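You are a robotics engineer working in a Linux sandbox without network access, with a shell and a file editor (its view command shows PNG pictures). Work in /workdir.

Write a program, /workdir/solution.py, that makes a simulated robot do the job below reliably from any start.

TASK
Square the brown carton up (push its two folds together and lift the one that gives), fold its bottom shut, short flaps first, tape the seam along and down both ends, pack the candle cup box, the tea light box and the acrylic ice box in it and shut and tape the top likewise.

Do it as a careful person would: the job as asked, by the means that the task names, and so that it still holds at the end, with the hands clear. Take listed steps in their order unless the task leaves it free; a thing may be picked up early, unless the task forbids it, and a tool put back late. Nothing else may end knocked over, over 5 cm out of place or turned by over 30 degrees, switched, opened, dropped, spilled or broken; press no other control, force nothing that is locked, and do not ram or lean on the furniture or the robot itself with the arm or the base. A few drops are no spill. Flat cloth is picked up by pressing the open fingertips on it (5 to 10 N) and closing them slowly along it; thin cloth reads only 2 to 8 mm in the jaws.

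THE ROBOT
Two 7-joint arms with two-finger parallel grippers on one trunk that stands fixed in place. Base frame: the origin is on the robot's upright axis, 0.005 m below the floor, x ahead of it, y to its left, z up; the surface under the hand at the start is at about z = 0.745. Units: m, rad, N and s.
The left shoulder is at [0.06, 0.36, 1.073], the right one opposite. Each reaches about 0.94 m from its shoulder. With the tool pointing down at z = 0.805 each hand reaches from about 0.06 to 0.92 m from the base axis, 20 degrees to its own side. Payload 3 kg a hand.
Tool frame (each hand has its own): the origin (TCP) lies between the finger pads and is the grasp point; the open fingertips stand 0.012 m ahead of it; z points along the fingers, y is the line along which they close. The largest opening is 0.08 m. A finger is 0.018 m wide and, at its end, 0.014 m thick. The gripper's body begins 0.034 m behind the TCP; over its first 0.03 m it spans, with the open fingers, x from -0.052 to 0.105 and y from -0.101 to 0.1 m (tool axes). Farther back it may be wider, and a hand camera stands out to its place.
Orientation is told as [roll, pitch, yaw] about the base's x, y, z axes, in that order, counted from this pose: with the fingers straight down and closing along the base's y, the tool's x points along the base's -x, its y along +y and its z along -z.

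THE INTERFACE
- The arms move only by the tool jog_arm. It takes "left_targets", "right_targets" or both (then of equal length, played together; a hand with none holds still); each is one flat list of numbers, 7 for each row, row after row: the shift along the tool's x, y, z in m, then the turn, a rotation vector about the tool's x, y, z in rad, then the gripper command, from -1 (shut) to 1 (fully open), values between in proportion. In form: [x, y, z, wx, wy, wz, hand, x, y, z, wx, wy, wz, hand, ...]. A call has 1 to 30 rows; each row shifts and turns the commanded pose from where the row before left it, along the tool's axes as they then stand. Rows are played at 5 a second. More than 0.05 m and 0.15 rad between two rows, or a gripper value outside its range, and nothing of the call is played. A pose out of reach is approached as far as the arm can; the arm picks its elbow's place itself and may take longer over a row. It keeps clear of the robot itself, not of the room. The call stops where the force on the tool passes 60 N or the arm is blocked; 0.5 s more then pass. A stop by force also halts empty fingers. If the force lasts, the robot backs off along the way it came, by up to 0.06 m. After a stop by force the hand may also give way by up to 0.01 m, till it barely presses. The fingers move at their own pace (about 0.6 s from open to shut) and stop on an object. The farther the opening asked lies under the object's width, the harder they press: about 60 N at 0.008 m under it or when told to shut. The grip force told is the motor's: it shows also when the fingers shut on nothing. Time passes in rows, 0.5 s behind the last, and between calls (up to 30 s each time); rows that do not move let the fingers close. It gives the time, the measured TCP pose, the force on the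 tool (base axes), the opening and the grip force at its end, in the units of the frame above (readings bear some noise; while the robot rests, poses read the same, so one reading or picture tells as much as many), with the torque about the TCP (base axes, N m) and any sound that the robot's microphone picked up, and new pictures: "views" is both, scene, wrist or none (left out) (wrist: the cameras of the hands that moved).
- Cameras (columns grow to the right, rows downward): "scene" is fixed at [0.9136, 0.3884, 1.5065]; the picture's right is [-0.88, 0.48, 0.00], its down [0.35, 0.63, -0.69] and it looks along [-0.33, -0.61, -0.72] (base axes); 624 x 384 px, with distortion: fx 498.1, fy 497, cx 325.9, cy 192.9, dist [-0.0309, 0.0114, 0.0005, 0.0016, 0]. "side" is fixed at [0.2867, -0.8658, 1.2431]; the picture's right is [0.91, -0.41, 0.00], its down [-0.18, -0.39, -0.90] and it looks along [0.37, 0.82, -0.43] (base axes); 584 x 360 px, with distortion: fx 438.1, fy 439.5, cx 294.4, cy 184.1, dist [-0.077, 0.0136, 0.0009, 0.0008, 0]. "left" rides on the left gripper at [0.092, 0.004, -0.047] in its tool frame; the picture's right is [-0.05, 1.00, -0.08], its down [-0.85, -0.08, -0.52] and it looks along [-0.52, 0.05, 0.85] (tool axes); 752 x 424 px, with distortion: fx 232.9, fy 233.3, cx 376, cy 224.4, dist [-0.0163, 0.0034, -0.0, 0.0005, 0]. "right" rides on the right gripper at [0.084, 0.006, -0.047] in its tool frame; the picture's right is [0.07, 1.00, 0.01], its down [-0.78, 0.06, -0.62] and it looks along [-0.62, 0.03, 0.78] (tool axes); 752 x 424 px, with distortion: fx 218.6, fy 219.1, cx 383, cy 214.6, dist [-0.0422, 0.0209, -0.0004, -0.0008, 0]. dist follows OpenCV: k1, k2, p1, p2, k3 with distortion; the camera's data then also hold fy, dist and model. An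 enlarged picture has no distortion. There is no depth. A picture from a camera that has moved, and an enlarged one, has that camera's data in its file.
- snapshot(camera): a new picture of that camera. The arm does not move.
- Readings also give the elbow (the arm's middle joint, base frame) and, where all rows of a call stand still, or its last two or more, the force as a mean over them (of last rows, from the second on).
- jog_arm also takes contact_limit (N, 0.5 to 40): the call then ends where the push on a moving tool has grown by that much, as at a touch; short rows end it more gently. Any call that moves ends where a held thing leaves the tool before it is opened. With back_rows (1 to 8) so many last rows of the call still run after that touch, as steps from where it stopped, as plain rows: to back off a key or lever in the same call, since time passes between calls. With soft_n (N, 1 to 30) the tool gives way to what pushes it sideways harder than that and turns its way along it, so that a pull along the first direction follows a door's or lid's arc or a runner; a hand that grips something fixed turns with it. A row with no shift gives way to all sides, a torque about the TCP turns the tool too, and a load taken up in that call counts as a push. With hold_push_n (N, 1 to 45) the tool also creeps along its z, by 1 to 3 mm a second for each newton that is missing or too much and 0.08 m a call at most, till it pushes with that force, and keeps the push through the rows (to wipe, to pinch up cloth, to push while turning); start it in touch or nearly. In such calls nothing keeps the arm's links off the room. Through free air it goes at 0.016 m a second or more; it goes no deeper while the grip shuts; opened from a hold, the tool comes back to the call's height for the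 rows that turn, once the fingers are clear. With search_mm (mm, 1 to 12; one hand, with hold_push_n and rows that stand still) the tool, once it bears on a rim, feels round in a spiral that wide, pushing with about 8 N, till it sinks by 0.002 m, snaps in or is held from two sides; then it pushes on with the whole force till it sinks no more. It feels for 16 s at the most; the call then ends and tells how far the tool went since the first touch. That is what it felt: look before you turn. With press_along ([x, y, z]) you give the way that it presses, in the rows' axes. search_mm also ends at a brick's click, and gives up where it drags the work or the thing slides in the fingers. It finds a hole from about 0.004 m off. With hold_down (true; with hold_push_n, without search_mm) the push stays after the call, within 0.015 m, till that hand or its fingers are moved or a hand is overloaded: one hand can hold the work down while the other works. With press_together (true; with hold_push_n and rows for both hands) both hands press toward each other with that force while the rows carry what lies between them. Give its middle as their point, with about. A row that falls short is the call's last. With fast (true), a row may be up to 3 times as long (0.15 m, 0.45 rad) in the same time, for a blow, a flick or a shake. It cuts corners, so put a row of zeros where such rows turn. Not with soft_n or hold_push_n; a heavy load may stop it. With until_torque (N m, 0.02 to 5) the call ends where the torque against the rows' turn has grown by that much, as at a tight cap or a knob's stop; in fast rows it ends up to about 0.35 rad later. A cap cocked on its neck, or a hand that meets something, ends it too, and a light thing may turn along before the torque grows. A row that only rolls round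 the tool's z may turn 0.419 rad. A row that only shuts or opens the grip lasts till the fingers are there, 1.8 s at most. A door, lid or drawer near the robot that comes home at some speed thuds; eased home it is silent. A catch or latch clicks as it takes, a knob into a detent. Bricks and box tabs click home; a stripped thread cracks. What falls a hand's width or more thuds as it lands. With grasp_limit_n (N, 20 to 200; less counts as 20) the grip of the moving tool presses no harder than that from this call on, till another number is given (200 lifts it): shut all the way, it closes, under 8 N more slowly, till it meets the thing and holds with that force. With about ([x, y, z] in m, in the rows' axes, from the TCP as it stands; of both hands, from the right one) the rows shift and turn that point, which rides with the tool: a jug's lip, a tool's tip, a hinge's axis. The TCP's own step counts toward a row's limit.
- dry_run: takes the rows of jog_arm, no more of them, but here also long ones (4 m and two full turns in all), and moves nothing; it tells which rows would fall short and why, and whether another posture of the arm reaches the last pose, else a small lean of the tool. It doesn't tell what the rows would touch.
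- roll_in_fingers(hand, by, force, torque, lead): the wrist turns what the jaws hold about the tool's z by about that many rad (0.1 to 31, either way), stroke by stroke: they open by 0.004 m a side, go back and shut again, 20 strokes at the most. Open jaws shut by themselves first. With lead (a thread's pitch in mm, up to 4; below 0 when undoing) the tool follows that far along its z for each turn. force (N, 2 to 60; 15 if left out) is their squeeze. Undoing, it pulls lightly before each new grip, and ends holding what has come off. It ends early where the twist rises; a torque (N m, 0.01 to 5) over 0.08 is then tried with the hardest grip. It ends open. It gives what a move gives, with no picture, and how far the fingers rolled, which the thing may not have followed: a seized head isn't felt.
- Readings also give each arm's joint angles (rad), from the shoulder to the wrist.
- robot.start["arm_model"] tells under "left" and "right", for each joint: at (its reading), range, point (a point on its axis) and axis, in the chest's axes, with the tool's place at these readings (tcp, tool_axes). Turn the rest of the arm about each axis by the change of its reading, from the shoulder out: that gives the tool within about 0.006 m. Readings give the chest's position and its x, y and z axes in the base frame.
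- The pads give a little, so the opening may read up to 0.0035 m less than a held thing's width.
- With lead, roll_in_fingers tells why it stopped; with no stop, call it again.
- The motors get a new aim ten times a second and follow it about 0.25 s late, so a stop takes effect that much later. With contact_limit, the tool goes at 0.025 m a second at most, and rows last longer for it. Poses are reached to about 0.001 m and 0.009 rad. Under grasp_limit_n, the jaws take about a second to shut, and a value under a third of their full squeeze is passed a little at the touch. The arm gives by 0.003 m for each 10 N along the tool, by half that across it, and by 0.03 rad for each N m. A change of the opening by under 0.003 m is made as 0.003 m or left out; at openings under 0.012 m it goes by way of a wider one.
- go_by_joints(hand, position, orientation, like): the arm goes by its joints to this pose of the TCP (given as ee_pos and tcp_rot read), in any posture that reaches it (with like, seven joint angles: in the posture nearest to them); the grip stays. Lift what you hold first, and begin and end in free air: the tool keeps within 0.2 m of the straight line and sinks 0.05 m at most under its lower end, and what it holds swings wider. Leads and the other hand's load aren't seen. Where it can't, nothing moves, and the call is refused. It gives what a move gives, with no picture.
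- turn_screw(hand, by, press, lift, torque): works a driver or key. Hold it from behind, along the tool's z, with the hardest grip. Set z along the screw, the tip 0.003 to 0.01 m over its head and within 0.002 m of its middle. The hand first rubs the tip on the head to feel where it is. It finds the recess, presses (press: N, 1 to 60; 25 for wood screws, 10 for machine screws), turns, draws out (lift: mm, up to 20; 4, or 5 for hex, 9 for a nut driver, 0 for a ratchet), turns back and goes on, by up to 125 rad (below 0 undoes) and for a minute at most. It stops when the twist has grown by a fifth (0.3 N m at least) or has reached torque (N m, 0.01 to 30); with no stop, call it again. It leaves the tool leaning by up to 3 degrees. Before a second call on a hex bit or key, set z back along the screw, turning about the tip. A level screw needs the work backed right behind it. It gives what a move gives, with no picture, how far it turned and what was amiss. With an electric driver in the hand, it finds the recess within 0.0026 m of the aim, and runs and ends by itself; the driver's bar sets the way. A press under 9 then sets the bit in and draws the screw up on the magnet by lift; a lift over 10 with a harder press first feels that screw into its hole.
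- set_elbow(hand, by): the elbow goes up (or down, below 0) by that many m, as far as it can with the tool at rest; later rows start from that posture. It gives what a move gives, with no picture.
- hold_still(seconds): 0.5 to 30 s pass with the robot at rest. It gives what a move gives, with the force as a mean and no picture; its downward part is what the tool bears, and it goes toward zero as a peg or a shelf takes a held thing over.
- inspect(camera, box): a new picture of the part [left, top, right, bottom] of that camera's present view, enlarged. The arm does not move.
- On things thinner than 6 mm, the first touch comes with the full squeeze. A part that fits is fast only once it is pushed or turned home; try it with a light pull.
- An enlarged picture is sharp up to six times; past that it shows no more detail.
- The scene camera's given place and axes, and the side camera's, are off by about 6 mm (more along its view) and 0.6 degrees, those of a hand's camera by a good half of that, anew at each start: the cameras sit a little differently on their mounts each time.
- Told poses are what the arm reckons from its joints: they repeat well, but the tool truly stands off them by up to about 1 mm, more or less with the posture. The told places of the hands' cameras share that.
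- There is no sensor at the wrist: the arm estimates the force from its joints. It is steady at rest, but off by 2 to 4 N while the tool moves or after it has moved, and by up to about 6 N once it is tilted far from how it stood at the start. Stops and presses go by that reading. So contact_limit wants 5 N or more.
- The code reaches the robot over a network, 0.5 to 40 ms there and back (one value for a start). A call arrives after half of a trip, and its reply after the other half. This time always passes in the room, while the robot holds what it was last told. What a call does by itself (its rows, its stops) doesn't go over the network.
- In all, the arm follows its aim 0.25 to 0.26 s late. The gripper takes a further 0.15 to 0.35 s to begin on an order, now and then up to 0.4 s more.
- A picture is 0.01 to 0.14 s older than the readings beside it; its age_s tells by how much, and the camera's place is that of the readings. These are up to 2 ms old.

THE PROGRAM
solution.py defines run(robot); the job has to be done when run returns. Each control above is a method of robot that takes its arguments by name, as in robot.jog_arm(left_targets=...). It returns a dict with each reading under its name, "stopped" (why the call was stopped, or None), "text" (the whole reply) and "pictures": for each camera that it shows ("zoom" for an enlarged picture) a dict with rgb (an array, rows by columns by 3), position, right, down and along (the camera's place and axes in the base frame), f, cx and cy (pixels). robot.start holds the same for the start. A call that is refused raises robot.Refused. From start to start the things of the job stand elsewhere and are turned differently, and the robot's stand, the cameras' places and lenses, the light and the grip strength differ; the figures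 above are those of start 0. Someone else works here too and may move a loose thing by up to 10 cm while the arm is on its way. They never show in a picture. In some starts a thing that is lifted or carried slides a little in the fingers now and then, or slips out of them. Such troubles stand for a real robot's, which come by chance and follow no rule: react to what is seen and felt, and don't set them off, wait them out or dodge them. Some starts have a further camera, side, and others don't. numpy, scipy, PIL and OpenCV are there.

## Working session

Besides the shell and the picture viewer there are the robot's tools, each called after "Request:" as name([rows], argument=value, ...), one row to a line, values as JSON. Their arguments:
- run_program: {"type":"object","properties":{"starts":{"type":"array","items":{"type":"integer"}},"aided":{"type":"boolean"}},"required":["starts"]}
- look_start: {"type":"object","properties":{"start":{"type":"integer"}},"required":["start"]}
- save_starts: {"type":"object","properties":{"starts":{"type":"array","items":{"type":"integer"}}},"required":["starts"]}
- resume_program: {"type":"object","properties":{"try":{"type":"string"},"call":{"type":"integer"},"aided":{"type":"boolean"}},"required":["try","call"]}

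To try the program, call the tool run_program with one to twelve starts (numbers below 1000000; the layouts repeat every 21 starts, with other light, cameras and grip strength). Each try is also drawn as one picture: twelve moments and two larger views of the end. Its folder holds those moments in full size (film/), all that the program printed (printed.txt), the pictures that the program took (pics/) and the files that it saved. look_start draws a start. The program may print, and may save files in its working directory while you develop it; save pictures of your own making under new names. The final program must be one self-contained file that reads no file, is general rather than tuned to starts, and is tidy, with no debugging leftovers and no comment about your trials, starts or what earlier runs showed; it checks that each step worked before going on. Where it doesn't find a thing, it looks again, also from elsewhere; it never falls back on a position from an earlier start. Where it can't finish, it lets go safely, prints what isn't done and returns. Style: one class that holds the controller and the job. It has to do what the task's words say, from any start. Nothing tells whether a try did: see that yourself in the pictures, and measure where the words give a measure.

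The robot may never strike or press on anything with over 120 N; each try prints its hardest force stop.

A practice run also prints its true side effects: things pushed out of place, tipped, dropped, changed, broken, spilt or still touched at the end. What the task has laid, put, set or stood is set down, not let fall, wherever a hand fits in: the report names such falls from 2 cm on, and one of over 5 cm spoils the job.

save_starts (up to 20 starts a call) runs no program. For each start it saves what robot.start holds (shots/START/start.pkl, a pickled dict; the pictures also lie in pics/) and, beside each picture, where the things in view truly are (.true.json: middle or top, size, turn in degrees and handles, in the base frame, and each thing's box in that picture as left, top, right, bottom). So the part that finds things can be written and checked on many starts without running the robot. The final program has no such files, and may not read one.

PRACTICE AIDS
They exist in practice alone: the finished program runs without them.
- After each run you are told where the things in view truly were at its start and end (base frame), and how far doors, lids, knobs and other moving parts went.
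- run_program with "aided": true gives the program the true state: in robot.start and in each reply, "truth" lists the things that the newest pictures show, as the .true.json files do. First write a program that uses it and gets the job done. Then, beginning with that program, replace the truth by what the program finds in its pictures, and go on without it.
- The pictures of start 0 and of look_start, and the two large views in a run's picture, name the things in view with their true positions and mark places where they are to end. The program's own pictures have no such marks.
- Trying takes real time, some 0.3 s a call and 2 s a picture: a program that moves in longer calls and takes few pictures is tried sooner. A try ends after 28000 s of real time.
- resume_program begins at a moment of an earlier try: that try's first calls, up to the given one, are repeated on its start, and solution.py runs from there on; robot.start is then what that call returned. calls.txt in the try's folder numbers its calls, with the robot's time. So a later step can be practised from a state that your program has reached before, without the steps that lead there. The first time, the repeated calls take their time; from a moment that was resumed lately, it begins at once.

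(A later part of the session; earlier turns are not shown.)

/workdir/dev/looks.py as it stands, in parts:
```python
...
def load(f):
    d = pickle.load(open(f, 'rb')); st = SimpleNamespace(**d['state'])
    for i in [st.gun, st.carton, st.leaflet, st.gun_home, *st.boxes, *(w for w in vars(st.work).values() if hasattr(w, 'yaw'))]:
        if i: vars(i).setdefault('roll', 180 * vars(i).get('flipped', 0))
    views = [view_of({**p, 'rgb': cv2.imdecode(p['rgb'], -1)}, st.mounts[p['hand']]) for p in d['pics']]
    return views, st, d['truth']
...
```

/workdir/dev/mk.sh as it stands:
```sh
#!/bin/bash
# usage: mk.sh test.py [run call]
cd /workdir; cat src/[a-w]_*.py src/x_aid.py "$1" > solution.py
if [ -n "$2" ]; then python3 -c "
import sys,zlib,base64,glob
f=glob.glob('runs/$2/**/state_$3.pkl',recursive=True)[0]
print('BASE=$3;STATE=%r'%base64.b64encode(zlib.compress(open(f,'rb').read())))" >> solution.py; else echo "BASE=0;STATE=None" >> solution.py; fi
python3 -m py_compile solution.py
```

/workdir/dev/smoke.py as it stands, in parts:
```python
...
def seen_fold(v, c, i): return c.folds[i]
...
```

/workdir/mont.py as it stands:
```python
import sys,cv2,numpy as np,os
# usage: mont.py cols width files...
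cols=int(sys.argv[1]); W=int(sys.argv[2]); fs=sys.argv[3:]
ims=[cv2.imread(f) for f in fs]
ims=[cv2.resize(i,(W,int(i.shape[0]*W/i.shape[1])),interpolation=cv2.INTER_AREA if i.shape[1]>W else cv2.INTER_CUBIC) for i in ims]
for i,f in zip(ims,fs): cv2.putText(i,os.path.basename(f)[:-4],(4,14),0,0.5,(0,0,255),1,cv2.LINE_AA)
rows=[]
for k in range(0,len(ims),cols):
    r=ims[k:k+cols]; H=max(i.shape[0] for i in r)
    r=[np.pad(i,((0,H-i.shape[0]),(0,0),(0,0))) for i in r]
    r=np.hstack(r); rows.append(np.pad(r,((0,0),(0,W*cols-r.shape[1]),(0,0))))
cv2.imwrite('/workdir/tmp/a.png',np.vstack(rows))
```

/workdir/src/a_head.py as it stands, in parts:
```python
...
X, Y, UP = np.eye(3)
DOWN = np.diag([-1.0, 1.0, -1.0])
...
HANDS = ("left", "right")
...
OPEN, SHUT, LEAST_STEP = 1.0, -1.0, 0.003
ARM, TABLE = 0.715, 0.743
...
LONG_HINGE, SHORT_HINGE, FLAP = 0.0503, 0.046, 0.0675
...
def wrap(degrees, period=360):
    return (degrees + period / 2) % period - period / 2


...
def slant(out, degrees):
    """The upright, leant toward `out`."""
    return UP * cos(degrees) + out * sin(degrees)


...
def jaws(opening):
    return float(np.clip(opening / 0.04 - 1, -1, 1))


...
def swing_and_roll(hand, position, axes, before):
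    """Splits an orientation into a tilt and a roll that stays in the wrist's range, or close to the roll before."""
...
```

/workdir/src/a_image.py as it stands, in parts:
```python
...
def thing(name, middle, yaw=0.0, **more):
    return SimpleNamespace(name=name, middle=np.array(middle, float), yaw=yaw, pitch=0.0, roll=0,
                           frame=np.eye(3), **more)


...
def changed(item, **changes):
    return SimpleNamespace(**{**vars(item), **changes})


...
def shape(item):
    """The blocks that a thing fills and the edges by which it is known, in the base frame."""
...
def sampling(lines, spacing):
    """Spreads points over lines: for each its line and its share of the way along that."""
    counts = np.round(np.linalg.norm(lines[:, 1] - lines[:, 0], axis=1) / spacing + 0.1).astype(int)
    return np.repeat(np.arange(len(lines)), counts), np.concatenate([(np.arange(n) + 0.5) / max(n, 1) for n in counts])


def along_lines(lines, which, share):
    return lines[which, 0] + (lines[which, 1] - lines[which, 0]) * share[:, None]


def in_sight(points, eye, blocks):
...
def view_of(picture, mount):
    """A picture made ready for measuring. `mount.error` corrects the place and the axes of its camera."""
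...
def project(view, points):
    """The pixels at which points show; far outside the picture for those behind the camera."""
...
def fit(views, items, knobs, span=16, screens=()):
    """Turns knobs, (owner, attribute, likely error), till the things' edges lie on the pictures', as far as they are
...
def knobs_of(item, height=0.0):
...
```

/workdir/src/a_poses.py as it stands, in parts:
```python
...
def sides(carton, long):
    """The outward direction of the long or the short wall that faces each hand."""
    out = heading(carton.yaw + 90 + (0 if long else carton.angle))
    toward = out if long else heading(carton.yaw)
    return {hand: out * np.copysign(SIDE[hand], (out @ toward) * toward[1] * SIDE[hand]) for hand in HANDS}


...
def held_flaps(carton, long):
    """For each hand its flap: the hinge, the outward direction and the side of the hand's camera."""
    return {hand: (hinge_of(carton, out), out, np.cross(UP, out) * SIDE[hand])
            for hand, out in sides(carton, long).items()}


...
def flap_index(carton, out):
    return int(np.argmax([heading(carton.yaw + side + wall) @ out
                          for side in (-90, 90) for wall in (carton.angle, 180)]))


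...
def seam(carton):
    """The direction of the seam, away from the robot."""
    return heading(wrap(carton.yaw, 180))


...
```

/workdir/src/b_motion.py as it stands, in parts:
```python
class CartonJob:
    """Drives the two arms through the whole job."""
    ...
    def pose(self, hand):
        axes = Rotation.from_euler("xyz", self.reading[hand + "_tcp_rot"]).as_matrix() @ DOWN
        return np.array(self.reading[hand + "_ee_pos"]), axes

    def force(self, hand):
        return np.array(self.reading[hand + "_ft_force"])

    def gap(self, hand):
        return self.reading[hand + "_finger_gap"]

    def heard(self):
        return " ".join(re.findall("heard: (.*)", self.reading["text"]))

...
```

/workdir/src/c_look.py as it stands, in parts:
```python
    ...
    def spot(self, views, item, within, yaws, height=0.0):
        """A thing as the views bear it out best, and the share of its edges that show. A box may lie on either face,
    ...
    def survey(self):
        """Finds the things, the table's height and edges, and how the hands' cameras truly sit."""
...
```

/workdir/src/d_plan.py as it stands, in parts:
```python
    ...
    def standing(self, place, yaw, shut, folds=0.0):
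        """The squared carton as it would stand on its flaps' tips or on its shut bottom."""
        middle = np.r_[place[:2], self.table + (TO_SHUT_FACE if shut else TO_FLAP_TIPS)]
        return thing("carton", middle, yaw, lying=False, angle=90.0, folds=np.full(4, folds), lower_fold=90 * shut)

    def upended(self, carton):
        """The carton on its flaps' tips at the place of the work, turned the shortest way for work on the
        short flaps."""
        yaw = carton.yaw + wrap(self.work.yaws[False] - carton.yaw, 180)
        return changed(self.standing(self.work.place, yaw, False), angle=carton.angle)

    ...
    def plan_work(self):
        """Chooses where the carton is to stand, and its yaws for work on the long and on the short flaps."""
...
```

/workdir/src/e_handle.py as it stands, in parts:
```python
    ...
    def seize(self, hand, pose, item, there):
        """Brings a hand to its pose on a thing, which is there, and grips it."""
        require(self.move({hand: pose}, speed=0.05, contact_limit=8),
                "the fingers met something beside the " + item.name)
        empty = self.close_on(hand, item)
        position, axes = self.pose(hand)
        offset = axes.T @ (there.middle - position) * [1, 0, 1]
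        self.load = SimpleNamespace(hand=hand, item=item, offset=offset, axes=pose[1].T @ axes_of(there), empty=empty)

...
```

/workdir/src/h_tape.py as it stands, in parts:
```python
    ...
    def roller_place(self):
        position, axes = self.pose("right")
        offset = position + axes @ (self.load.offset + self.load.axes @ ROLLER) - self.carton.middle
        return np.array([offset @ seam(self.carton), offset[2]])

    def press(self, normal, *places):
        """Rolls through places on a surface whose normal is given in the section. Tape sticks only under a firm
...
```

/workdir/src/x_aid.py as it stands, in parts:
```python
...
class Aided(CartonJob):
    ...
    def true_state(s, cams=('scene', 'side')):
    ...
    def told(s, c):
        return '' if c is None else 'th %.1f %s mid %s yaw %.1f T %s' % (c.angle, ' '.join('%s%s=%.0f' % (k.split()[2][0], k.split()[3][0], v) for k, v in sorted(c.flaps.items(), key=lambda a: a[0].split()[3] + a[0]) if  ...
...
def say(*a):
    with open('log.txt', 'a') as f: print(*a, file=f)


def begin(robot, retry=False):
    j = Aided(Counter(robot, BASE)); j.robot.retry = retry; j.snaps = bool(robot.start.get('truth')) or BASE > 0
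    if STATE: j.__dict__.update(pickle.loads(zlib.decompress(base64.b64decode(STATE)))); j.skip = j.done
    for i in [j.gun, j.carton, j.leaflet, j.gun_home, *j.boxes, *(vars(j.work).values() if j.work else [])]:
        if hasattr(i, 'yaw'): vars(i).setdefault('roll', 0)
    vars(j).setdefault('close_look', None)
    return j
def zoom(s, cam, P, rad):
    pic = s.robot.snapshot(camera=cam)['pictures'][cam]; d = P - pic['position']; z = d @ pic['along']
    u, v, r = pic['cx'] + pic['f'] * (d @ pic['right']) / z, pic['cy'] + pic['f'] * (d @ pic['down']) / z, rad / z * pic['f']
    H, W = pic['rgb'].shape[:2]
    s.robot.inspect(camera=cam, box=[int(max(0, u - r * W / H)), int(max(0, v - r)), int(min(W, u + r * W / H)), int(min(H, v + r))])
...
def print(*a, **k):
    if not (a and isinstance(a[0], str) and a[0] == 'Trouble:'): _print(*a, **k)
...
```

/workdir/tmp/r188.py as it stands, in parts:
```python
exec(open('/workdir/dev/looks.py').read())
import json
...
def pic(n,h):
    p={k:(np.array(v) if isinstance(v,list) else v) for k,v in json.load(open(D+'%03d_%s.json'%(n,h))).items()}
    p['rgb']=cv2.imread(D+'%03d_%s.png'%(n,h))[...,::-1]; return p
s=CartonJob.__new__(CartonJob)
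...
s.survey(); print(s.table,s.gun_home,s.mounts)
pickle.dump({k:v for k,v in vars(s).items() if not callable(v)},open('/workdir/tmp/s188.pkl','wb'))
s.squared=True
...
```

View /workdir/tmp/b.png

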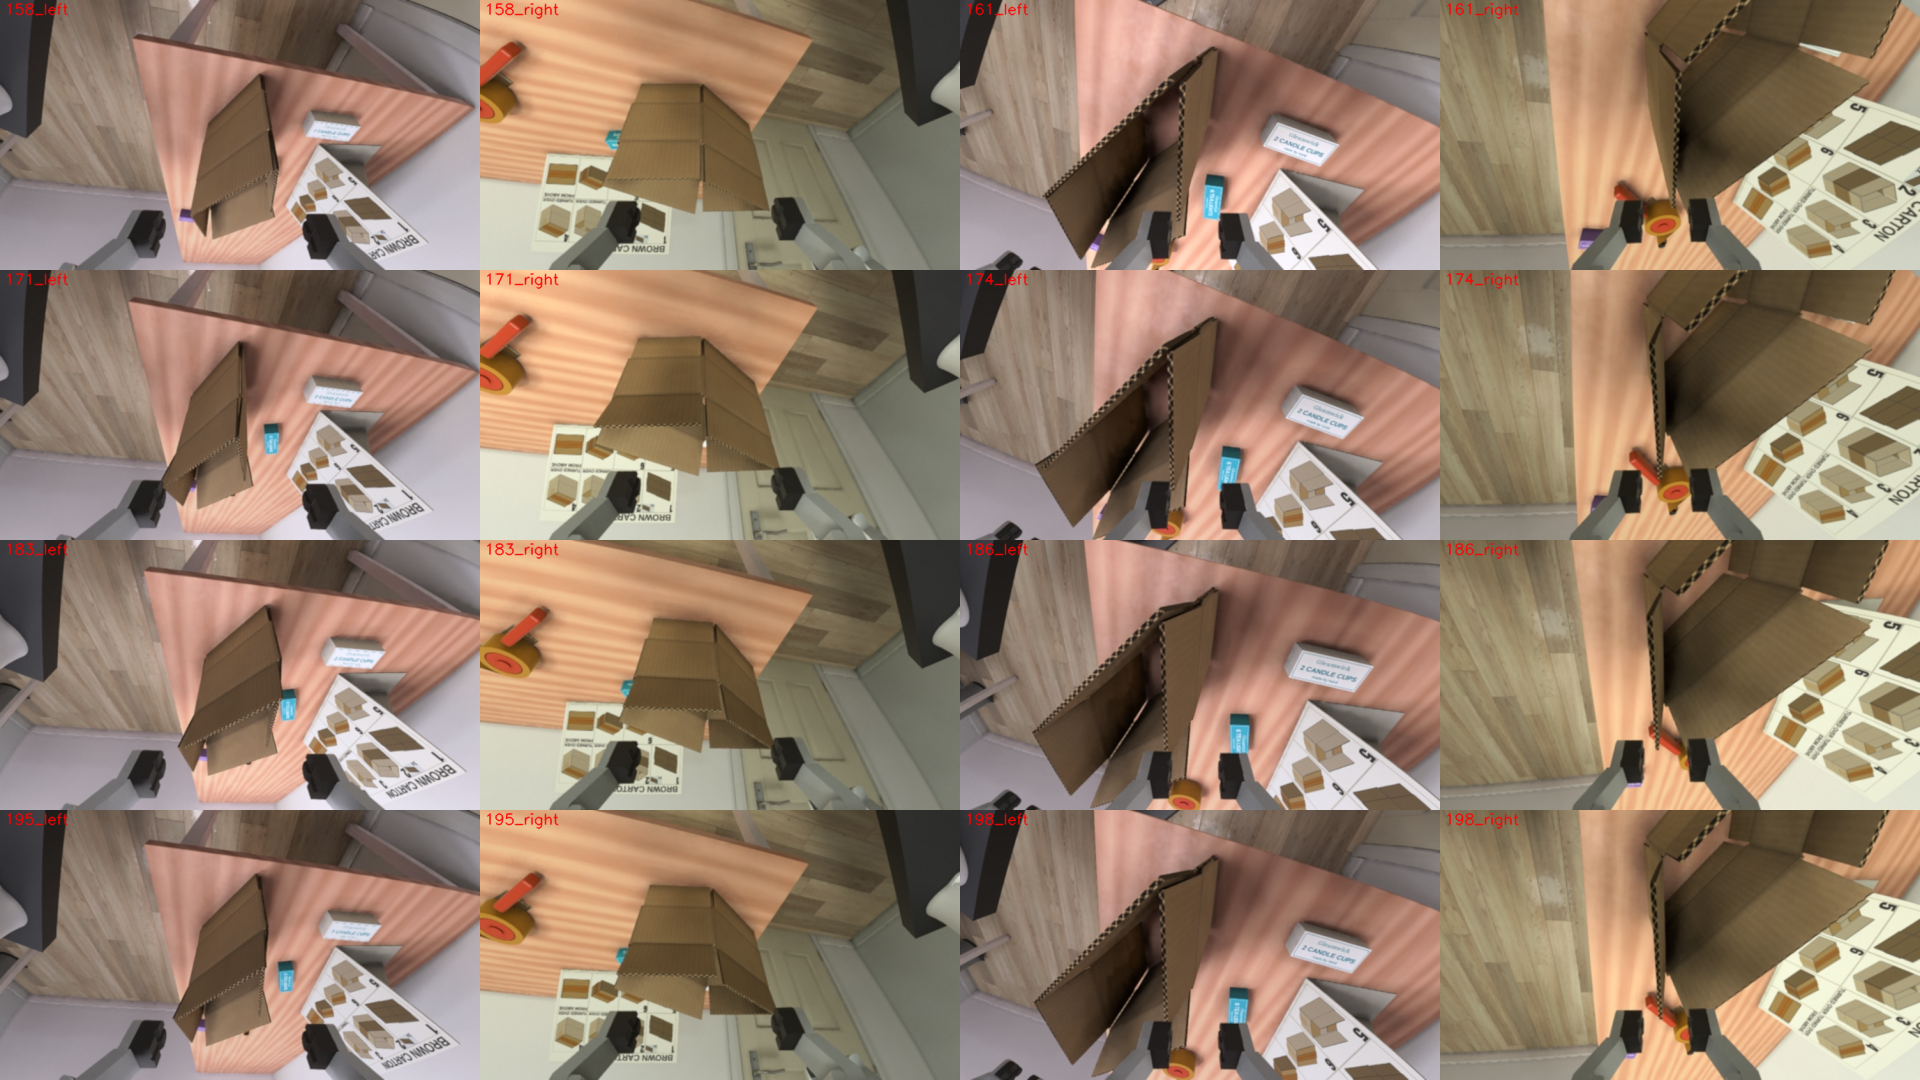

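View /workdir/tmp/a.png

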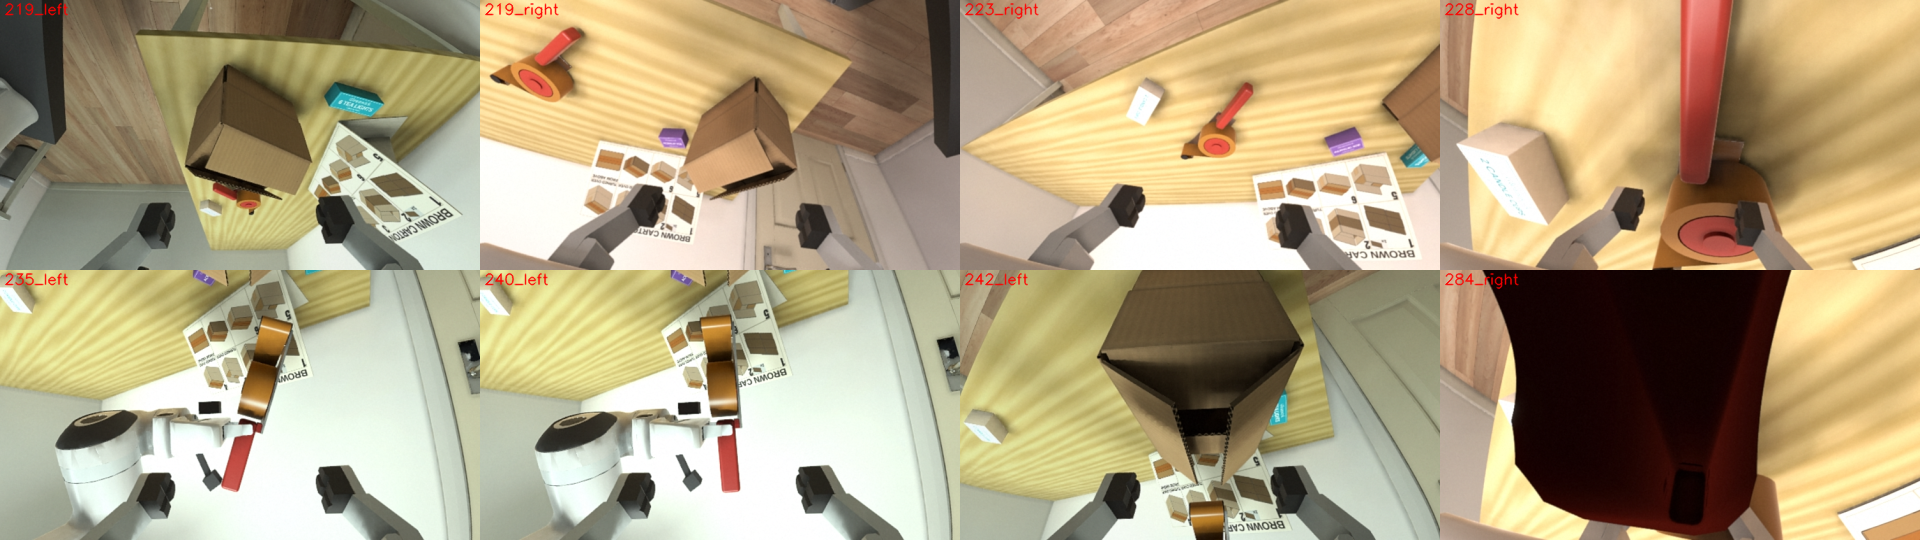

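```bash
cd /workdir && cat > tmp/r188b.py <<'E'
exec(open('/workdir/dev/looks.py').read())
import json
D='/workdir/runs/143_start188/pics/'
def pic(n,h):
    p={k:(np.array(v) if isinstance(v,list) else v) for k,v in json.load(open(D+'%03d_%s.json'%(n,h))).items()}
    p['rgb']=cv2.imread(D+'%03d_%s.png'%(n,h))[...,::-1]; return p
s=CartonJob.__new__(CartonJob)
s.mounts={h:SimpleNamespace(error=np.zeros(6)) for h in HANDS}
s.table,s.table_edges=TABLE,[]; s.carton=s.gun=s.leaflet=None; s.boxes=[]; s.work=s.gun_home=s.load=s.slipped=s.roller=None; s.holding_down=s.squared=s.strip_cut=False
s.log=lambda *a:None
V=lambda *ns:[view_of(pic(n,h),s.mounts[h]) for n in ns for h in HANDS]
s.look_round=lambda o:V(2,5,7,10)
s.touch_table=lambda t:0.747
s.survey(); s.plan_work(); print(s.work.place,s.work.yaws)
s.carton.yaw=-70; s.carton.angle=30.; s.carton=s.upended(s.carton)
def tips(c): return [np.round(1000*(h+slant(o,-c.folds[flap_index(c,o)])*FLAP)@o,1) for h,o,_ in held_flaps(c,False).values()]
def tip(c,ref): return [np.round(1000*(h+slant(o,-c.folds[flap_index(c,o)])*FLAP-H)@O,1) for (h,o,_),(H,O,_) in zip(held_flaps(c,False).values(),held_flaps(ref,False).values())]
ims=[]
def draw(views,*cs):
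    for v in views:
        im=np.ascontiguousarray(v.picture['rgb'][...,::-1])
        for c,col in zip(cs,((0,0,255),(0,255,0))):
            b,l=shape(c); w,sh=sampling(l,0.006); p=along_lines(l,w,sh); p=p[in_sight(p,v.picture['position'],b)]
            for q in project(v,p): cv2.circle(im,(int(q[0]),int(q[1])),1,col,-1)
        ims.append(im)
for a,b in ((158,161),(171,174),(183,186)):
    v=V(a); c=s.carton
    seen,sup=s.spot(v,c,0.1,c.yaw+np.arange(-30,30,3)); vars(c).update(vars(seen))
    for i in (1,3,0,2): c.folds[i]=seen_fold(v,c,i)
    fit(v,[c],knobs_of(c))
    if a==158: pickle.dump({k:v for k,v in vars(s).items() if not callable(v)},open('/workdir/tmp/s188.pkl','wb'))
    v=V(b); t=changed(c); su=fit(v,[t],knobs_of(t))
    print(a,c.middle,round(c.yaw,1),round(c.angle,1),np.round(c.folds),round(sup,2),tip(c,c),'|',t.middle,round(t.yaw,1),round(t.angle,1),np.round(t.folds),round(su,2),tip(t,c),[flap_index(c,o) for o in sides(c,False).values()],flush=True)
    draw(v,c,t)
cv2.imwrite('/workdir/tmp/b.png',np.vstack([np.hstack(ims[i:i+2]) for i in range(0,len(ims),2)]))
E
(OMP_NUM_THREADS=1 python3 tmp/r188b.py > tmp/r188b.txt 2>&1 &)
cat > dev/t_feel.py <<'E'

def run(robot):
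    s = begin(robot, False); s.snaps = False
    try:
        c = s.true_state(); say(s.told(c))
        s.table = 0.747
        s.carton = s.standing(c.middle, wrap(c.yaw, 180), False, 90.0); s.squared = True
        s.gun = thing('tape gun', [0.8, -0.4, 0.776])
        s.load = SimpleNamespace(hand='right', item=s.gun, offset=np.array([0, 0, 0.001]), axes=DOWN, empty=0.0)
        s.grip = {'left': jaws(0.028), 'right': SHUT}
        for h in HANDS: s.wound[h] = swing_and_roll(h, *s.pose(h), 99)[3]
        s.roller = np.array([*s.roller_place(), -65])
        d = -seam(s.carton)
        def tell(): say(s.roller_place(), s.force('right'), round(s.force('right') @ d, 1), s.reading['right_moment'], 'L', s.force('left'), s.gap('right'), s.reading['right_finger_force'], s.heard(), s.told(s.true_state())[-70:])
        tell(); zoom(s, 'side', s.carton.middle + UP * 0.05, 0.16)
        for _ in range(6):
            s.press((-1, 0), s.roller); tell()
        zoom(s, 'side', s.carton.middle + UP * 0.05, 0.16)
    except Exception as e: say('CRASH', traceback.format_exc())
E
dev/mk.sh dev/t_feel.py
```

```text
(no output)
```

Request:
resume_program(try="143_start209", call=231, aided=true)

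```text
start 209: the program ran to its end; ended at 700 s after 27 calls; force stops 0; side effects: carton back bottom is still touched; carton taper is still touched; picture: runs/144_start209/film.png
truly, at the start (base frame, m): brown carton middle [0.649, -0.271, 0.749], turned -33.0 degrees; candle cup box middle [0.785, -0.097, 0.768], turned 63.0 degrees; brown carton inside top [0.625, -0.309, 0.818], turned -33.0 degrees; tea light box middle [0.602, 0.026, 0.766], turned -42.0 degrees; acrylic ice box middle [0.423, -0.028, 0.767], turned 81.0 degrees; brown carton left bottom flap middle [0.582, -0.324, 0.755], turned to 0.0 degrees (shut 90.0, open 0.0); brown carton front bottom flap middle [0.603, -0.343, 0.749], turned to 0.0 degrees (shut 90.0, open 0.0); brown carton left top flap middle [0.671, -0.188, 0.755], turned to 0.0 degrees (shut 90.0, open 0.0); brown carton left wall middle [0.626, -0.256, 0.755], turned to 2.0 degrees (shut 90.0, open 0.0); brown carton front top flap middle [0.696, -0.2, 0.749], turned to 0.0 degrees (shut 90.0, open 0.0); brown carton back bottom flap middle [0.715, -0.417, 0.758], turned to 0.0 degrees (shut 90.0, open 0.0)
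truly, at the end (base frame, m): brown carton middle [0.241, -0.013, 0.569], turned -98.0 degrees; candle cup box middle [0.8, -0.651, 0.768], turned -27.0 degrees; tea light box middle [0.765, 0.131, 0.766], turned 18.0 degrees; acrylic ice box middle [0.798, -0.103, 0.767], turned 141.0 degrees; red tape gun middle [0.22, -0.057, 1.004], turned 82.0 degrees; brown carton right top flap middle [0.299, -0.056, 0.694], turned to -3.2 degrees (shut 90.0, open 0.0); brown carton right wall middle [0.22, -0.054, 0.678], turned to 90.2 degrees (shut 90.0, open 0.0); brown carton back top flap middle [0.304, 0.066, 0.698], turned to -3.6 degrees (shut 90.0, open 0.0); brown carton right bottom flap middle [0.178, -0.025, 0.651], turned to 89.6 degrees (shut 90.0, open 0.0); brown carton back wall middle [0.221, 0.066, 0.681], turned to 89.8 degrees (shut 90.0, open 0.0); leaflet middle [1.021, -0.042, 0.88], turned -51.0 degrees; brown carton back bottom flap middle [0.175, 0.047, 0.644], turned to 89.0 degrees (shut 90.0, open 0.0); brown carton front bottom flap middle [0.185, 0.007, 0.587], turned to 89.0 degrees (shut 90.0, open 0.0); brown carton front top flap middle [0.324, -0.013, 0.585], turned to 1.7 degrees (shut 90.0, open 0.0)
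truly, parts that move: brown carton left bottom flap turns from 90 (shut) to 0 (open) degrees: 0 at the start, -24.1 to 114.5 on the way, 90 at the end; brown carton front bottom flap turns from 90 (shut) to 0 (open) degrees: 0 at the start, 0 to 90.3 on the way, 89 at the end; brown carton left top flap turns from 90 (shut) to 0 (open) degrees: 0 at the start, -1.8 to 0 on the way, -1.4 at the end; brown carton left wall turns from 90 (shut) to 0 (open) degrees: 2 at the start, 2 to 135 on the way, 89.5 at the end; brown carton front top flap turns from 90 (shut) to 0 (open) degrees: 0 at the start, 0 to 2.5 on the way, 1.7 at the end; brown carton back bottom flap turns from 90 (shut) to 0 (open) degrees: 0 at the start, -11.2 to 90.3 on the way, 89 at the end; brown carton back wall turns from 90 (shut) to 0 (open) degrees: 178 at the start, 45 to 178 on the way, 89.8 at the end; brown carton back top flap turns from 90 (shut) to 0 (open) degrees: 0 at the start, -3.6 to 2 on the way, -3.6 at the end
```

```bash
cd /workdir; cut -c1-230 runs/144*/log.txt | grep -v ' roll: '; cat tmp/r188b.txt; python3 mont.py 2 800 $(ls /workdir/runs/144*/pics/*zoom*.png)
```

```text
th 90.2 bb=89 fb=89 bt=-4 rt=-3 mid [0.231 0.027 0.625] yaw -97.7 T [ 0.983 -0.015  0.181]
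[-0.023   0.0372] [-4.2  6.6 -0.3] -6.0 [-0.5, 0.47, -0.7] L [-1.4 -0.7  0.6] 0.0224 20.3  bt=-4 rt=-3 mid [0.231 0.027 0.625] yaw -97.7 T [ 0.983 -0.015  0.181]
[-0.0167  0.0383] [ 0.2  5.9 -1.9] -5.9 [-0.27, 0.03, 0.2] L [-1.3  0.9 -0.1] 0.0224 19.7  bt=-4 rt=-3 mid [0.231 0.026 0.625] yaw -97.6 T [ 0.983 -0.01   0.182]
[-0.0103  0.0383] [-0.1  5.4 -2.9] -5.3 [-0.38, -0.1, 0.06] L [-1.4  0.8 -0.1] 0.0224 20.3  bt=-4 rt=-3 mid [0.231 0.026 0.625] yaw -97.6 T [ 0.983 -0.01   0.182]
[-0.0041  0.0379] [-0.4  6.2 -1.5] -6.1 [-0.37, -0.32, 0.24] L [-1.4  0.7  0. ] 0.0224 20.5  bt=-4 rt=-3 mid [0.231 0.026 0.625] yaw -97.6 T [ 0.983 -0.01   0.182]
[0.0018 0.0382] [ 1.8  6.9 -2.2] -7.1 [-0.37, -0.13, 0.3] L [-1.3  0.9 -0.1] 0.0224 19.6  bt=-4 rt=-3 mid [0.231 0.026 0.625] yaw -97.6 T [ 0.984 -0.01   0.18 ]
[0.0073 0.0382] [ 0.9  5.1 -2.7] -5.2 [-0.25, -0.15, 0.16] L [-1.3  0.7 -0.1] 0.0224 19.9  bt=-4 rt=-3 mid [0.231 0.026 0.625] yaw -97.6 T [ 0.984 -0.01   0.18 ]
[0.0135 0.0383] [ 1.7  5.1 -2.2] -5.3 [-0.37, -0.23, 0.14] L [-1.4  0.7  0. ] 0.0224 19.4  bt=-4 rt=-3 mid [0.231 0.026 0.625] yaw -97.6 T [ 0.983 -0.01   0.181]
[ 0.576 -0.032  0.   ] {True: 0, False: -90}
158 [ 0.5841 -0.0419  0.866 ] -90.6 46.9 [-4. -9. -8.  1.] 0.5 [np.float64(9.3), np.float64(4.5)] | [ 0.5834 -0.044   0.866 ] -90.5 46.1 [ -3. -21.  -1.   0.] 0.38 [np.float64(-1.4), np.float64(6.0)] [2, 0]
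171 [ 0.5604 -0.0737  0.866 ] -89.2 45.4 [-12. -21.  -3.  -1.] 0.43 [np.float64(3.7), np.float64(14.0)] | [ 0.5607 -0.0758  0.866 ] -89.1 45.8 [-18. -18.   5.  -1.] 0.37 [np.float64(-6.9), np.float64(21.6)] [2, 0]
183 [ 0.5565 -0.0666  0.866 ] -98.8 47.9 [-20. -23.   8.  -5.] 0.51 [np.float64(-9.4), np.float64(22.8)] | [ 0.5561 -0.0688  0.866 ] -98.9 47.3 [-15. -24.  11.  -6.] 0.38 [np.float64(-14.6), np.float64(18.8)] [2, 0]
```

View /workdir/tmp/a.png

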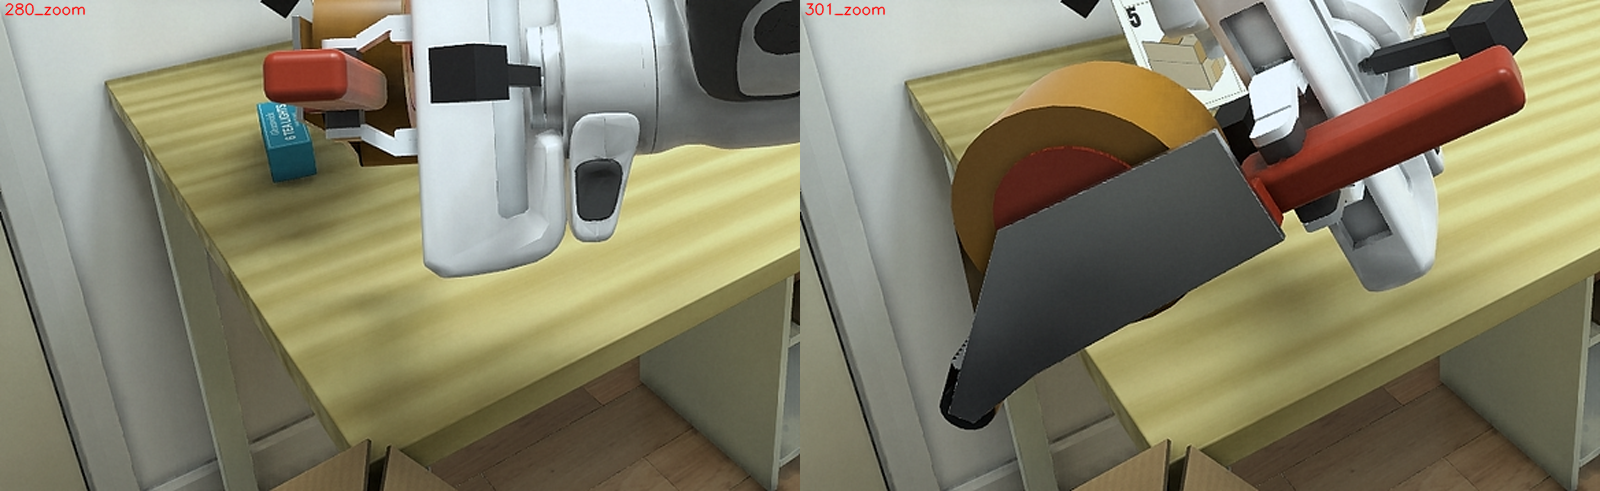

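View /workdir/tmp/b.png

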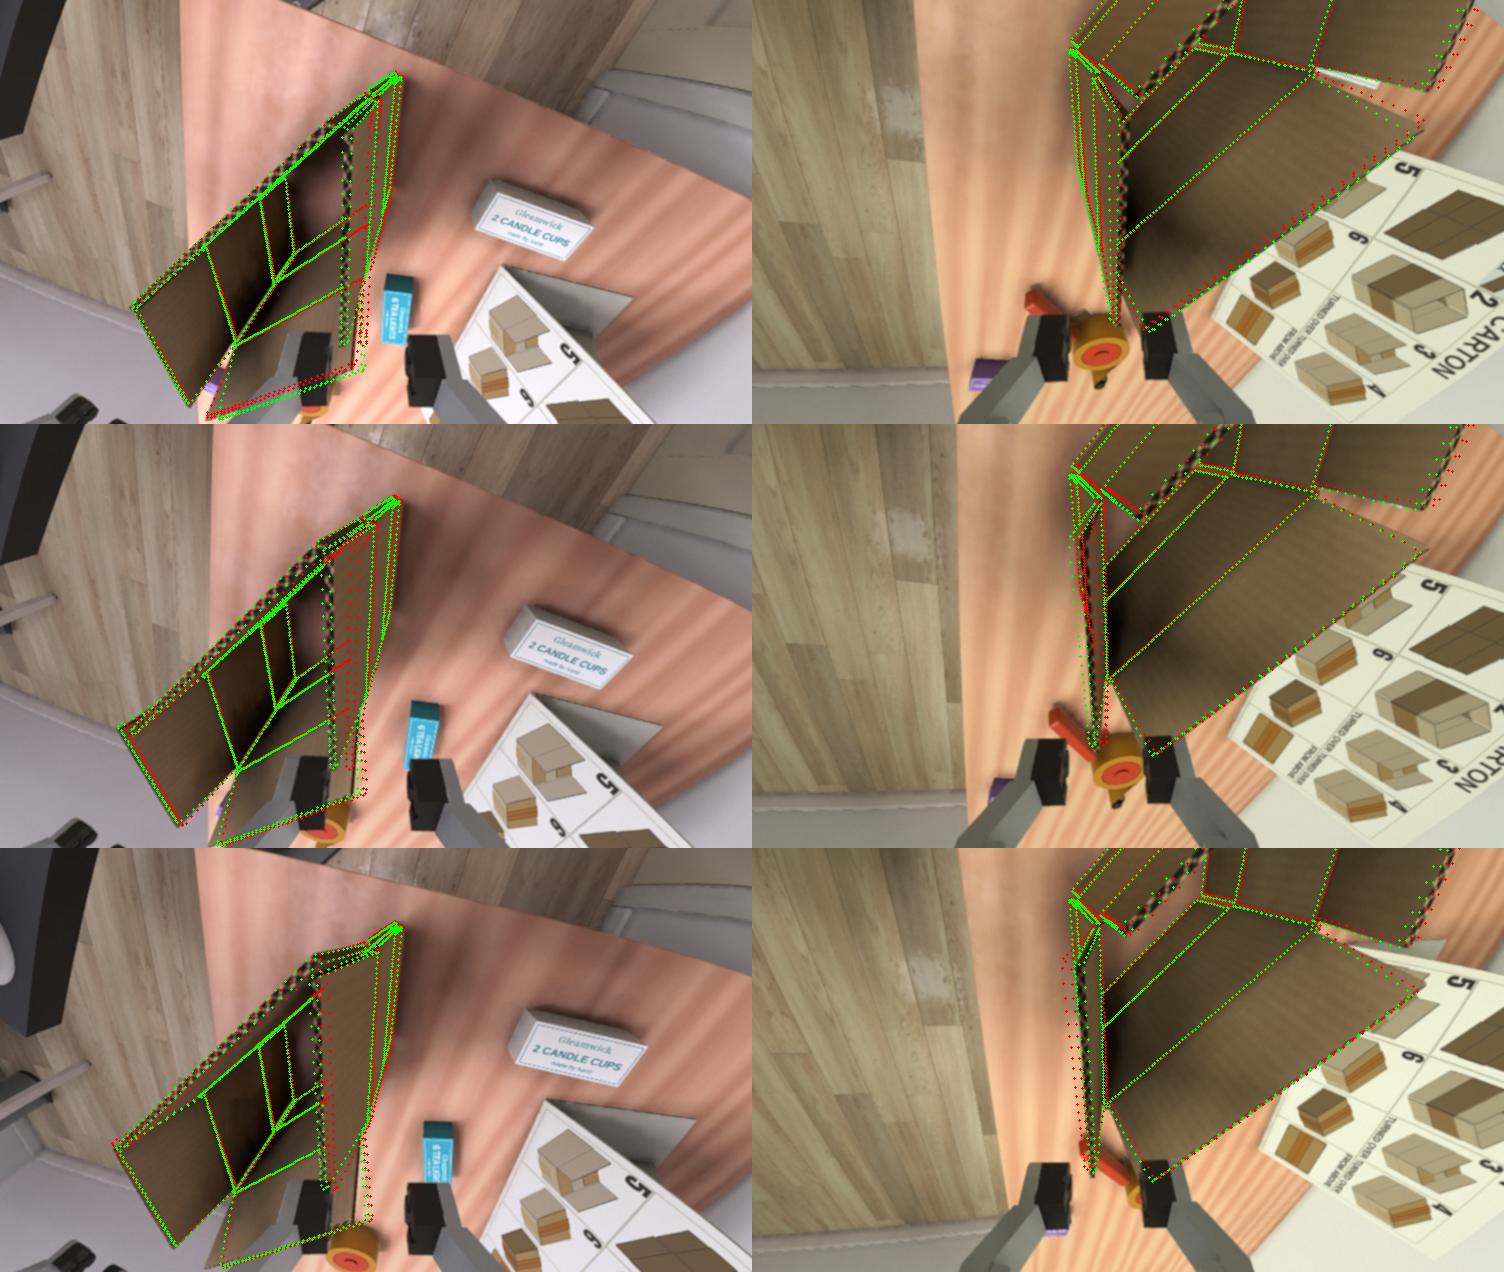

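```bash
cd /workdir && cat > tmp/seam.py <<'E'
import glob,re,numpy as np
for f in sorted(glob.glob('runs/13[168]_*/log.txt')):
    L=open(f).read().split('\n'); n=0
    for i,l in enumerate(L):
        if re.search(r'roll: \[ *0\.08 ',l):
            rows=[];hold=''
            for m in L[i:i+16]:
                if ' roll: ' in m and len(rows)<8:
                    v=[np.array(x.split(),float) for x in re.findall(r'\[([^\]]*)\]',m)]
                    rows.append((v[1][1]*1000,v[2][0],v[2][2]))
                if 'holding' in m and not hold: hold=re.search(r'L\[.*?\]',m)[0]
            r=np.array(rows); n+=1
            if n==1: print(f[5:-8].replace('_start',' '),'z',' '.join('%2.0f'%x for x in r[:,0]),'| fx',' '.join('%4.1f'%x for x in r[:,1]),'| fz',' '.join('%2.0f'%x for x in r[:,2]),hold)
E
python3 tmp/seam.py; grep -l 'gap .* th ' runs/*/log.txt 2>/dev/null | tail -3; f=$(grep -l 'roll: .*gap .* th ' runs/*/log.txt | tail -1); echo $f; grep -E 'roll: |holding' $f | head -22 | cut -c1-260
```

```text
131 150 z 61 61 61 61 61 61 61 62 | fx -2.0 -0.6 -0.1  0.2 -4.1 -0.3  0.5 -0.6 | fz -1 -1 -3 -2  0  2 -1 -1 L[-3.9  0.1 15.4]
131 154 z 62 62 62 61 61 62 62 62 | fx  5.0  4.0  3.2  5.3  4.0  4.9  2.7  4.7 | fz  7  6  7  8  9  7  6  7 L[-1.7  2.4 12.3]
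131 155 z 58 58 58 58 58 59 59 60 | fx  1.9 -1.6  0.0  0.5  1.4 -0.4  0.6  1.1 | fz  7  7  5  6  7  9  7  7 L[-4.3 -0.1 12.7]
131 157 z 58 58 58 58 58 58 59 60 | fx  1.3  1.3  2.1  0.3  0.8  1.2  1.3  1.1 | fz  3  4  5  4  5  5  4  4 L[-4.5 -0.5 16.5]
131 158 z 59 59 59 59 59 59 60 60 | fx  2.3  1.9  0.8  1.5  1.7  1.4  2.4  1.3 | fz  2  3  3  2  5  4  4  3 L[-3.7  2.2 15.9]
131 159 z 59 59 59 59 59 60 60 60 | fx  2.4  2.2  2.2  1.4  1.4  2.7  1.1  1.6 | fz  3  4  4  5  6  7  6  5 L[-2.8  0.6 14.7]
131 160 z 60 60 60 60 60 61 61 61 | fx  1.3  2.8  2.2  1.7  0.1  1.5  1.6  0.9 | fz  6  6  6  4  5  8  6  6 L[-4.1  1.4 15.8]
131 161 z 60 60 60 60 60 61 61 61 | fx  0.2  0.5  0.9  1.3  1.3  1.1  1.1 -0.2 | fz  4  5  4  6  5  4  4  5 L[-4.5 -0.4 15.7]
131 162 z 61 61 61 61 62 62 62 62 | fx  0.5  0.5  0.9  1.1 -0.6  1.4  0.2  1.2 | fz  5  6  6  5  5  6  5  5 L[-0.1  1.7 15.7]
131 163 z 58 58 58 58 58 58 59 60 | fx  5.7  5.8  5.1  4.3  4.1  4.0  4.1  4.8 | fz  3  4  6  6  7  8  7  7 L[-2.9  0.8 16.7]
131 164 z 58 58 58 58 58 59 59 60 | fx  3.5  4.3  4.0  3.7  2.4  3.7  2.8  2.1 | fz  9 10 11 10  9 10  8 10 L[-5.   1.4 15.1]
136 165 z 58 58 58 58 58 58 59 60 | fx  1.4  0.5  1.0  0.4  0.2 -0.3 -0.2  0.1 | fz  4  6  5  5  5  8  5  4 L[-6.7  2.6 16. ]
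136 166 z 60 60 59 59 60 60 60 61 | fx  2.3  3.0  1.3  1.9  1.5  1.4  2.3  1.3 | fz  3  2  1  4  3  3  2  3 L[-5.4  2.3 16.4]
136 167 z 60 59 60 59 59 60 60 61 | fx  2.3  4.5  3.3  4.6  2.8  4.8  4.0  2.8 | fz  4  4  8  5  5  7  8  5 L[-6.4 -0.3 16.4]
136 168 z 58 58 58 58 58 59 59 60 | fx  1.2  2.6  4.3  1.1  1.8  2.7  1.5  2.1 | fz  5  6  5  6  6  6  6  6 L[-4.3 -0.8 15. ]
136 169 z 60 60 60 60 60 60 60 60 | fx -0.1  3.0  1.1  3.0  3.0  0.1  2.1  1.3 | fz -1  4  4  6 10  7  6  5 L[-4.7 -1.1 14.4]
136 170 z 60 60 60 60 60 60 61 61 | fx -2.2 -1.0 -0.8 -1.1 -3.3 -1.6 -0.9 -2.5 | fz  5  5  5  7  8  8  8  8 L[-2.9  2.3 13.3]
136 172 z 59 59 59 59 60 60 60 60 | fx  3.4  4.9  4.0  4.4  2.9  4.4  4.9  4.4 | fz  0  1  2  2  3  2  3  2 L[-3.5 -1.2 17. ]
136 173 z 59 59 59 59 59 59 60 60 | fx  3.6  3.6  2.6  2.5  4.2  3.2  3.5  2.8 | fz  6  3  5  6  7  8  6  7 L[-5.   0.5 18.3]
136 174 z 59 59 59 59 59 59 60 61 | fx  1.4  2.2  2.4  1.1  3.7  2.8  0.9  2.2 | fz  2  2  2  3  4  3  4  4 L[-6.   0.8 16.9]
136 175 z 60 60 59 59 60 60 60 58 | fx  3.0  2.1  4.1  3.4  3.1  1.7  2.8  2.2 | fz  5  6  7 10 10  9  6  6 L[-2.1  2.4 13.9]
136 176 z 59 59 59 59 59 60 60 61 | fx  3.2  2.8  2.6  2.5  2.9  2.7  3.0  2.8 | fz  5  8  6  6  9  9  7  7 L[-5.5  3.4 16.4]
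138 177 z 60 60 60 60 60 60 61 61 | fx  4.7  3.4  5.5  4.7  3.7  4.2  3.5  3.3 | fz  6  6  7  4  4  5  3  5 L[-0.8  2.  18.1]
138 178 z 58 59 59 59 58 59 59 60 | fx  6.0  6.7  7.2  3.6  5.9  6.5  5.8  5.5 | fz  6  4  5  4  6  8  7  6 L[-8.6 -0.5 16.6]
138 179 z 59 59 59 58 58 59 60 60 | fx  2.5  1.1  1.5  1.1  2.5  1.6  5.1 -0.1 | fz  1  1  1  0  3  3  1  2 L[-2.1  3.  16.7]
138 180 z 59 59 59 59 60 60 60 60 | fx -0.3  0.8  0.4  0.4  0.4  0.2 -0.1  0.0 | fz  3  3  5  3  5  4  3  4 L[-3.9  2.  14.6]
138 181 z 59 59 59 59 59 60 60 61 | fx  2.5  2.1  3.1  2.9  3.1  2.9  0.7  2.6 | fz  4  5  5  4  5  6  7  5 L[-1.2  1.  15.3]
138 182 z 59 59 59 58 59 59 60 60 | fx  1.3  2.5  1.9  0.4  2.6  1.9  0.3  1.8 | fz  5  5  5  6  7  8  6  7 L[-3.3  0.9 19.1]
138 183 z 59 59 59 59 59 59 59 59 | fx  0.8  0.5  1.1  0.6 -0.3  0.4  1.3  0.1 | fz  9  9  9 10 10 10 10  9 L[-5.2  1.2 14.9]
138 185 z 59 59 59 59 59 59 59 60 | fx  3.6  1.8  2.4  1.5  2.2  1.7  3.3  1.4 | fz -4 -3 -4 -3 -1 -2 -2 -5 L[-3.9 -0.3 15.2]
138 186 z 59 59 59 59 59 59 60 60 | fx  4.3  4.0  4.1  4.3  3.6  3.3  3.7  3.6 | fz  3  2  4  2  2  3  3  2 L[-3.3 -0.6 16.4]
138 187 z 61 61 61 61 61 61 61 61 | fx  1.0  1.8  1.8  0.7 -0.3  1.1  1.9  1.5 | fz  2  2  3  2  3  4  2  2 L[-3.7  0.5 13.3]
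runs/111_start98/log.txt
runs/127_start143/log.txt
runs/128_start143/log.txt
runs/128_start143/log.txt
463 roll: [ -0.111   0.041 -65.   ] [-0.1111  0.04  ] R[-0.1  2.  -2. ] L[-3.4  1.8 17.9] gap 21.8 th 89.8 bt=90 ft=90 lt=90 rt=90 mid [0.559 0.02  0.783] yaw -0.2 T [0.    0.005 1.   ]
466 roll: [ -0.1062   0.041  -65.    ] [-0.106   0.0407] R[-0.7  1.6 -2.6] L[-3.2  1.8 18. ] gap 21.8 th 89.8 bt=90 ft=90 lt=90 rt=90 mid [0.559 0.02  0.783] yaw -0.2 T [0.    0.005 1.   ]
469 roll: [ -0.1011   0.041  -65.    ] [-0.1023  0.0393] R[-2.8  1.5 -2.5] L[-3.3  1.8 17.8] gap 21.8 th 89.8 bt=90 ft=90 lt=90 rt=90 mid [0.559 0.02  0.783] yaw -0.2 T [0.001 0.005 1.   ]
477 roll: [ -0.0974   0.038  -65.    ] [-0.1022  0.0385] R[-11.2   1.3   4.3] L[-2.   1.4 16.9] gap 21.8 th 89.9 bt=90 ft=90 lt=90 rt=90 mid [0.559 0.02  0.783] yaw -0.2 T [0.001 0.005 1.   ]
485 roll: [ -0.0973   0.022  -65.    ] [-0.0973  0.0206] R[-1.7  1.4 -1.6] L[ 4.1  0.  16.8] gap 22.2 th 89.8 bt=90 ft=90 lt=90 rt=90 mid [0.562 0.02  0.783] yaw -0.2 T [0.001 0.003 1.   ]
```

```bash
cd /workdir && P=/workdir/runs/143_start188/pics; python3 mont.py 4 440 $P/{207,210,213,222,231,236}_{left,right}.png; for f in runs/13[168]_*/log.txt; do grep -B1 'step 5 stand_up' $f | grep -o 'ang [0-9.]* folds.*\]' ; done | sort | awk '{printf "%s; ", $0}' | sed 's/  */ /g; s/ang //g; s/folds//g'; ls runs/144_start209/film
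```

```text
33.4  [-1. -4. -1. 1.]; 33.4  [-1. -5. -0. -0.]; 33.5  [ 1. -11. -2. 0.]; 33.5  [-1. -6. -4. 0.]; 33.6  [ 1. -10. -4. 0.]; 33.9  [-2. -5. -0. 1.]; 34.1  [ 1. -7. -5. 1.]; 34.3  [ 1. -10. -1. 1.]; 34.3  [ 0. -6. -2. 0.]; 34.5  [ 1. -10. -4. 1.]; 34.6  [ -1. -11. -3. 1.]; 35.0  [ 1. -11. -1. 1.]; 35.3  [-0. -5. -4. 1.]; 35.6  [-3. -7. -4. 1.]; 35.7  [ -1. -19. -4. 1.]; 36.3  [ -1. -14. -4. 1.]; 36.6  [ -0. -17. -4. -0.]; 36.7  [ -5. -10. 1. -3.]; 37.9  [ -0. -18. -4. -0.]; 37.9  [ -1. -10. -4. 1.]; 37.9  [ -2. -11. 2. -3.]; 38.3  [ 1. -15. -4. 1.]; 38.4  [ -0. -10. -3. -0.]; 38.4  [-4. -9. 1. -2.]; 38.6  [ -2. -15. -4. 1.]; 39.3  [ 0. -19. -1. 1.]; 39.7  [ -1. -16. -4. 1.]; 39.8  [ -1. -10. 1. -3.]; 42.9  [ -0. -15. -5. 1.]; 44.3  [ 0. -13. -3. 1.]; 44.5  [ -0. -14. -3. 1.]; 45.5  [ -1. -15. -2. 1.]; 46.6  [ -0. -12. -4. 1.]; 47.2  [-1. -4. -0. 1.]; 00_0s.png
01_45s.png
02_93s.png
03_123s.png
04_179s.png
05_224s.png
06_322s.png
07_439s.png
08_608s.png
09_685s.png
10_699s.png
11_700s.png
```

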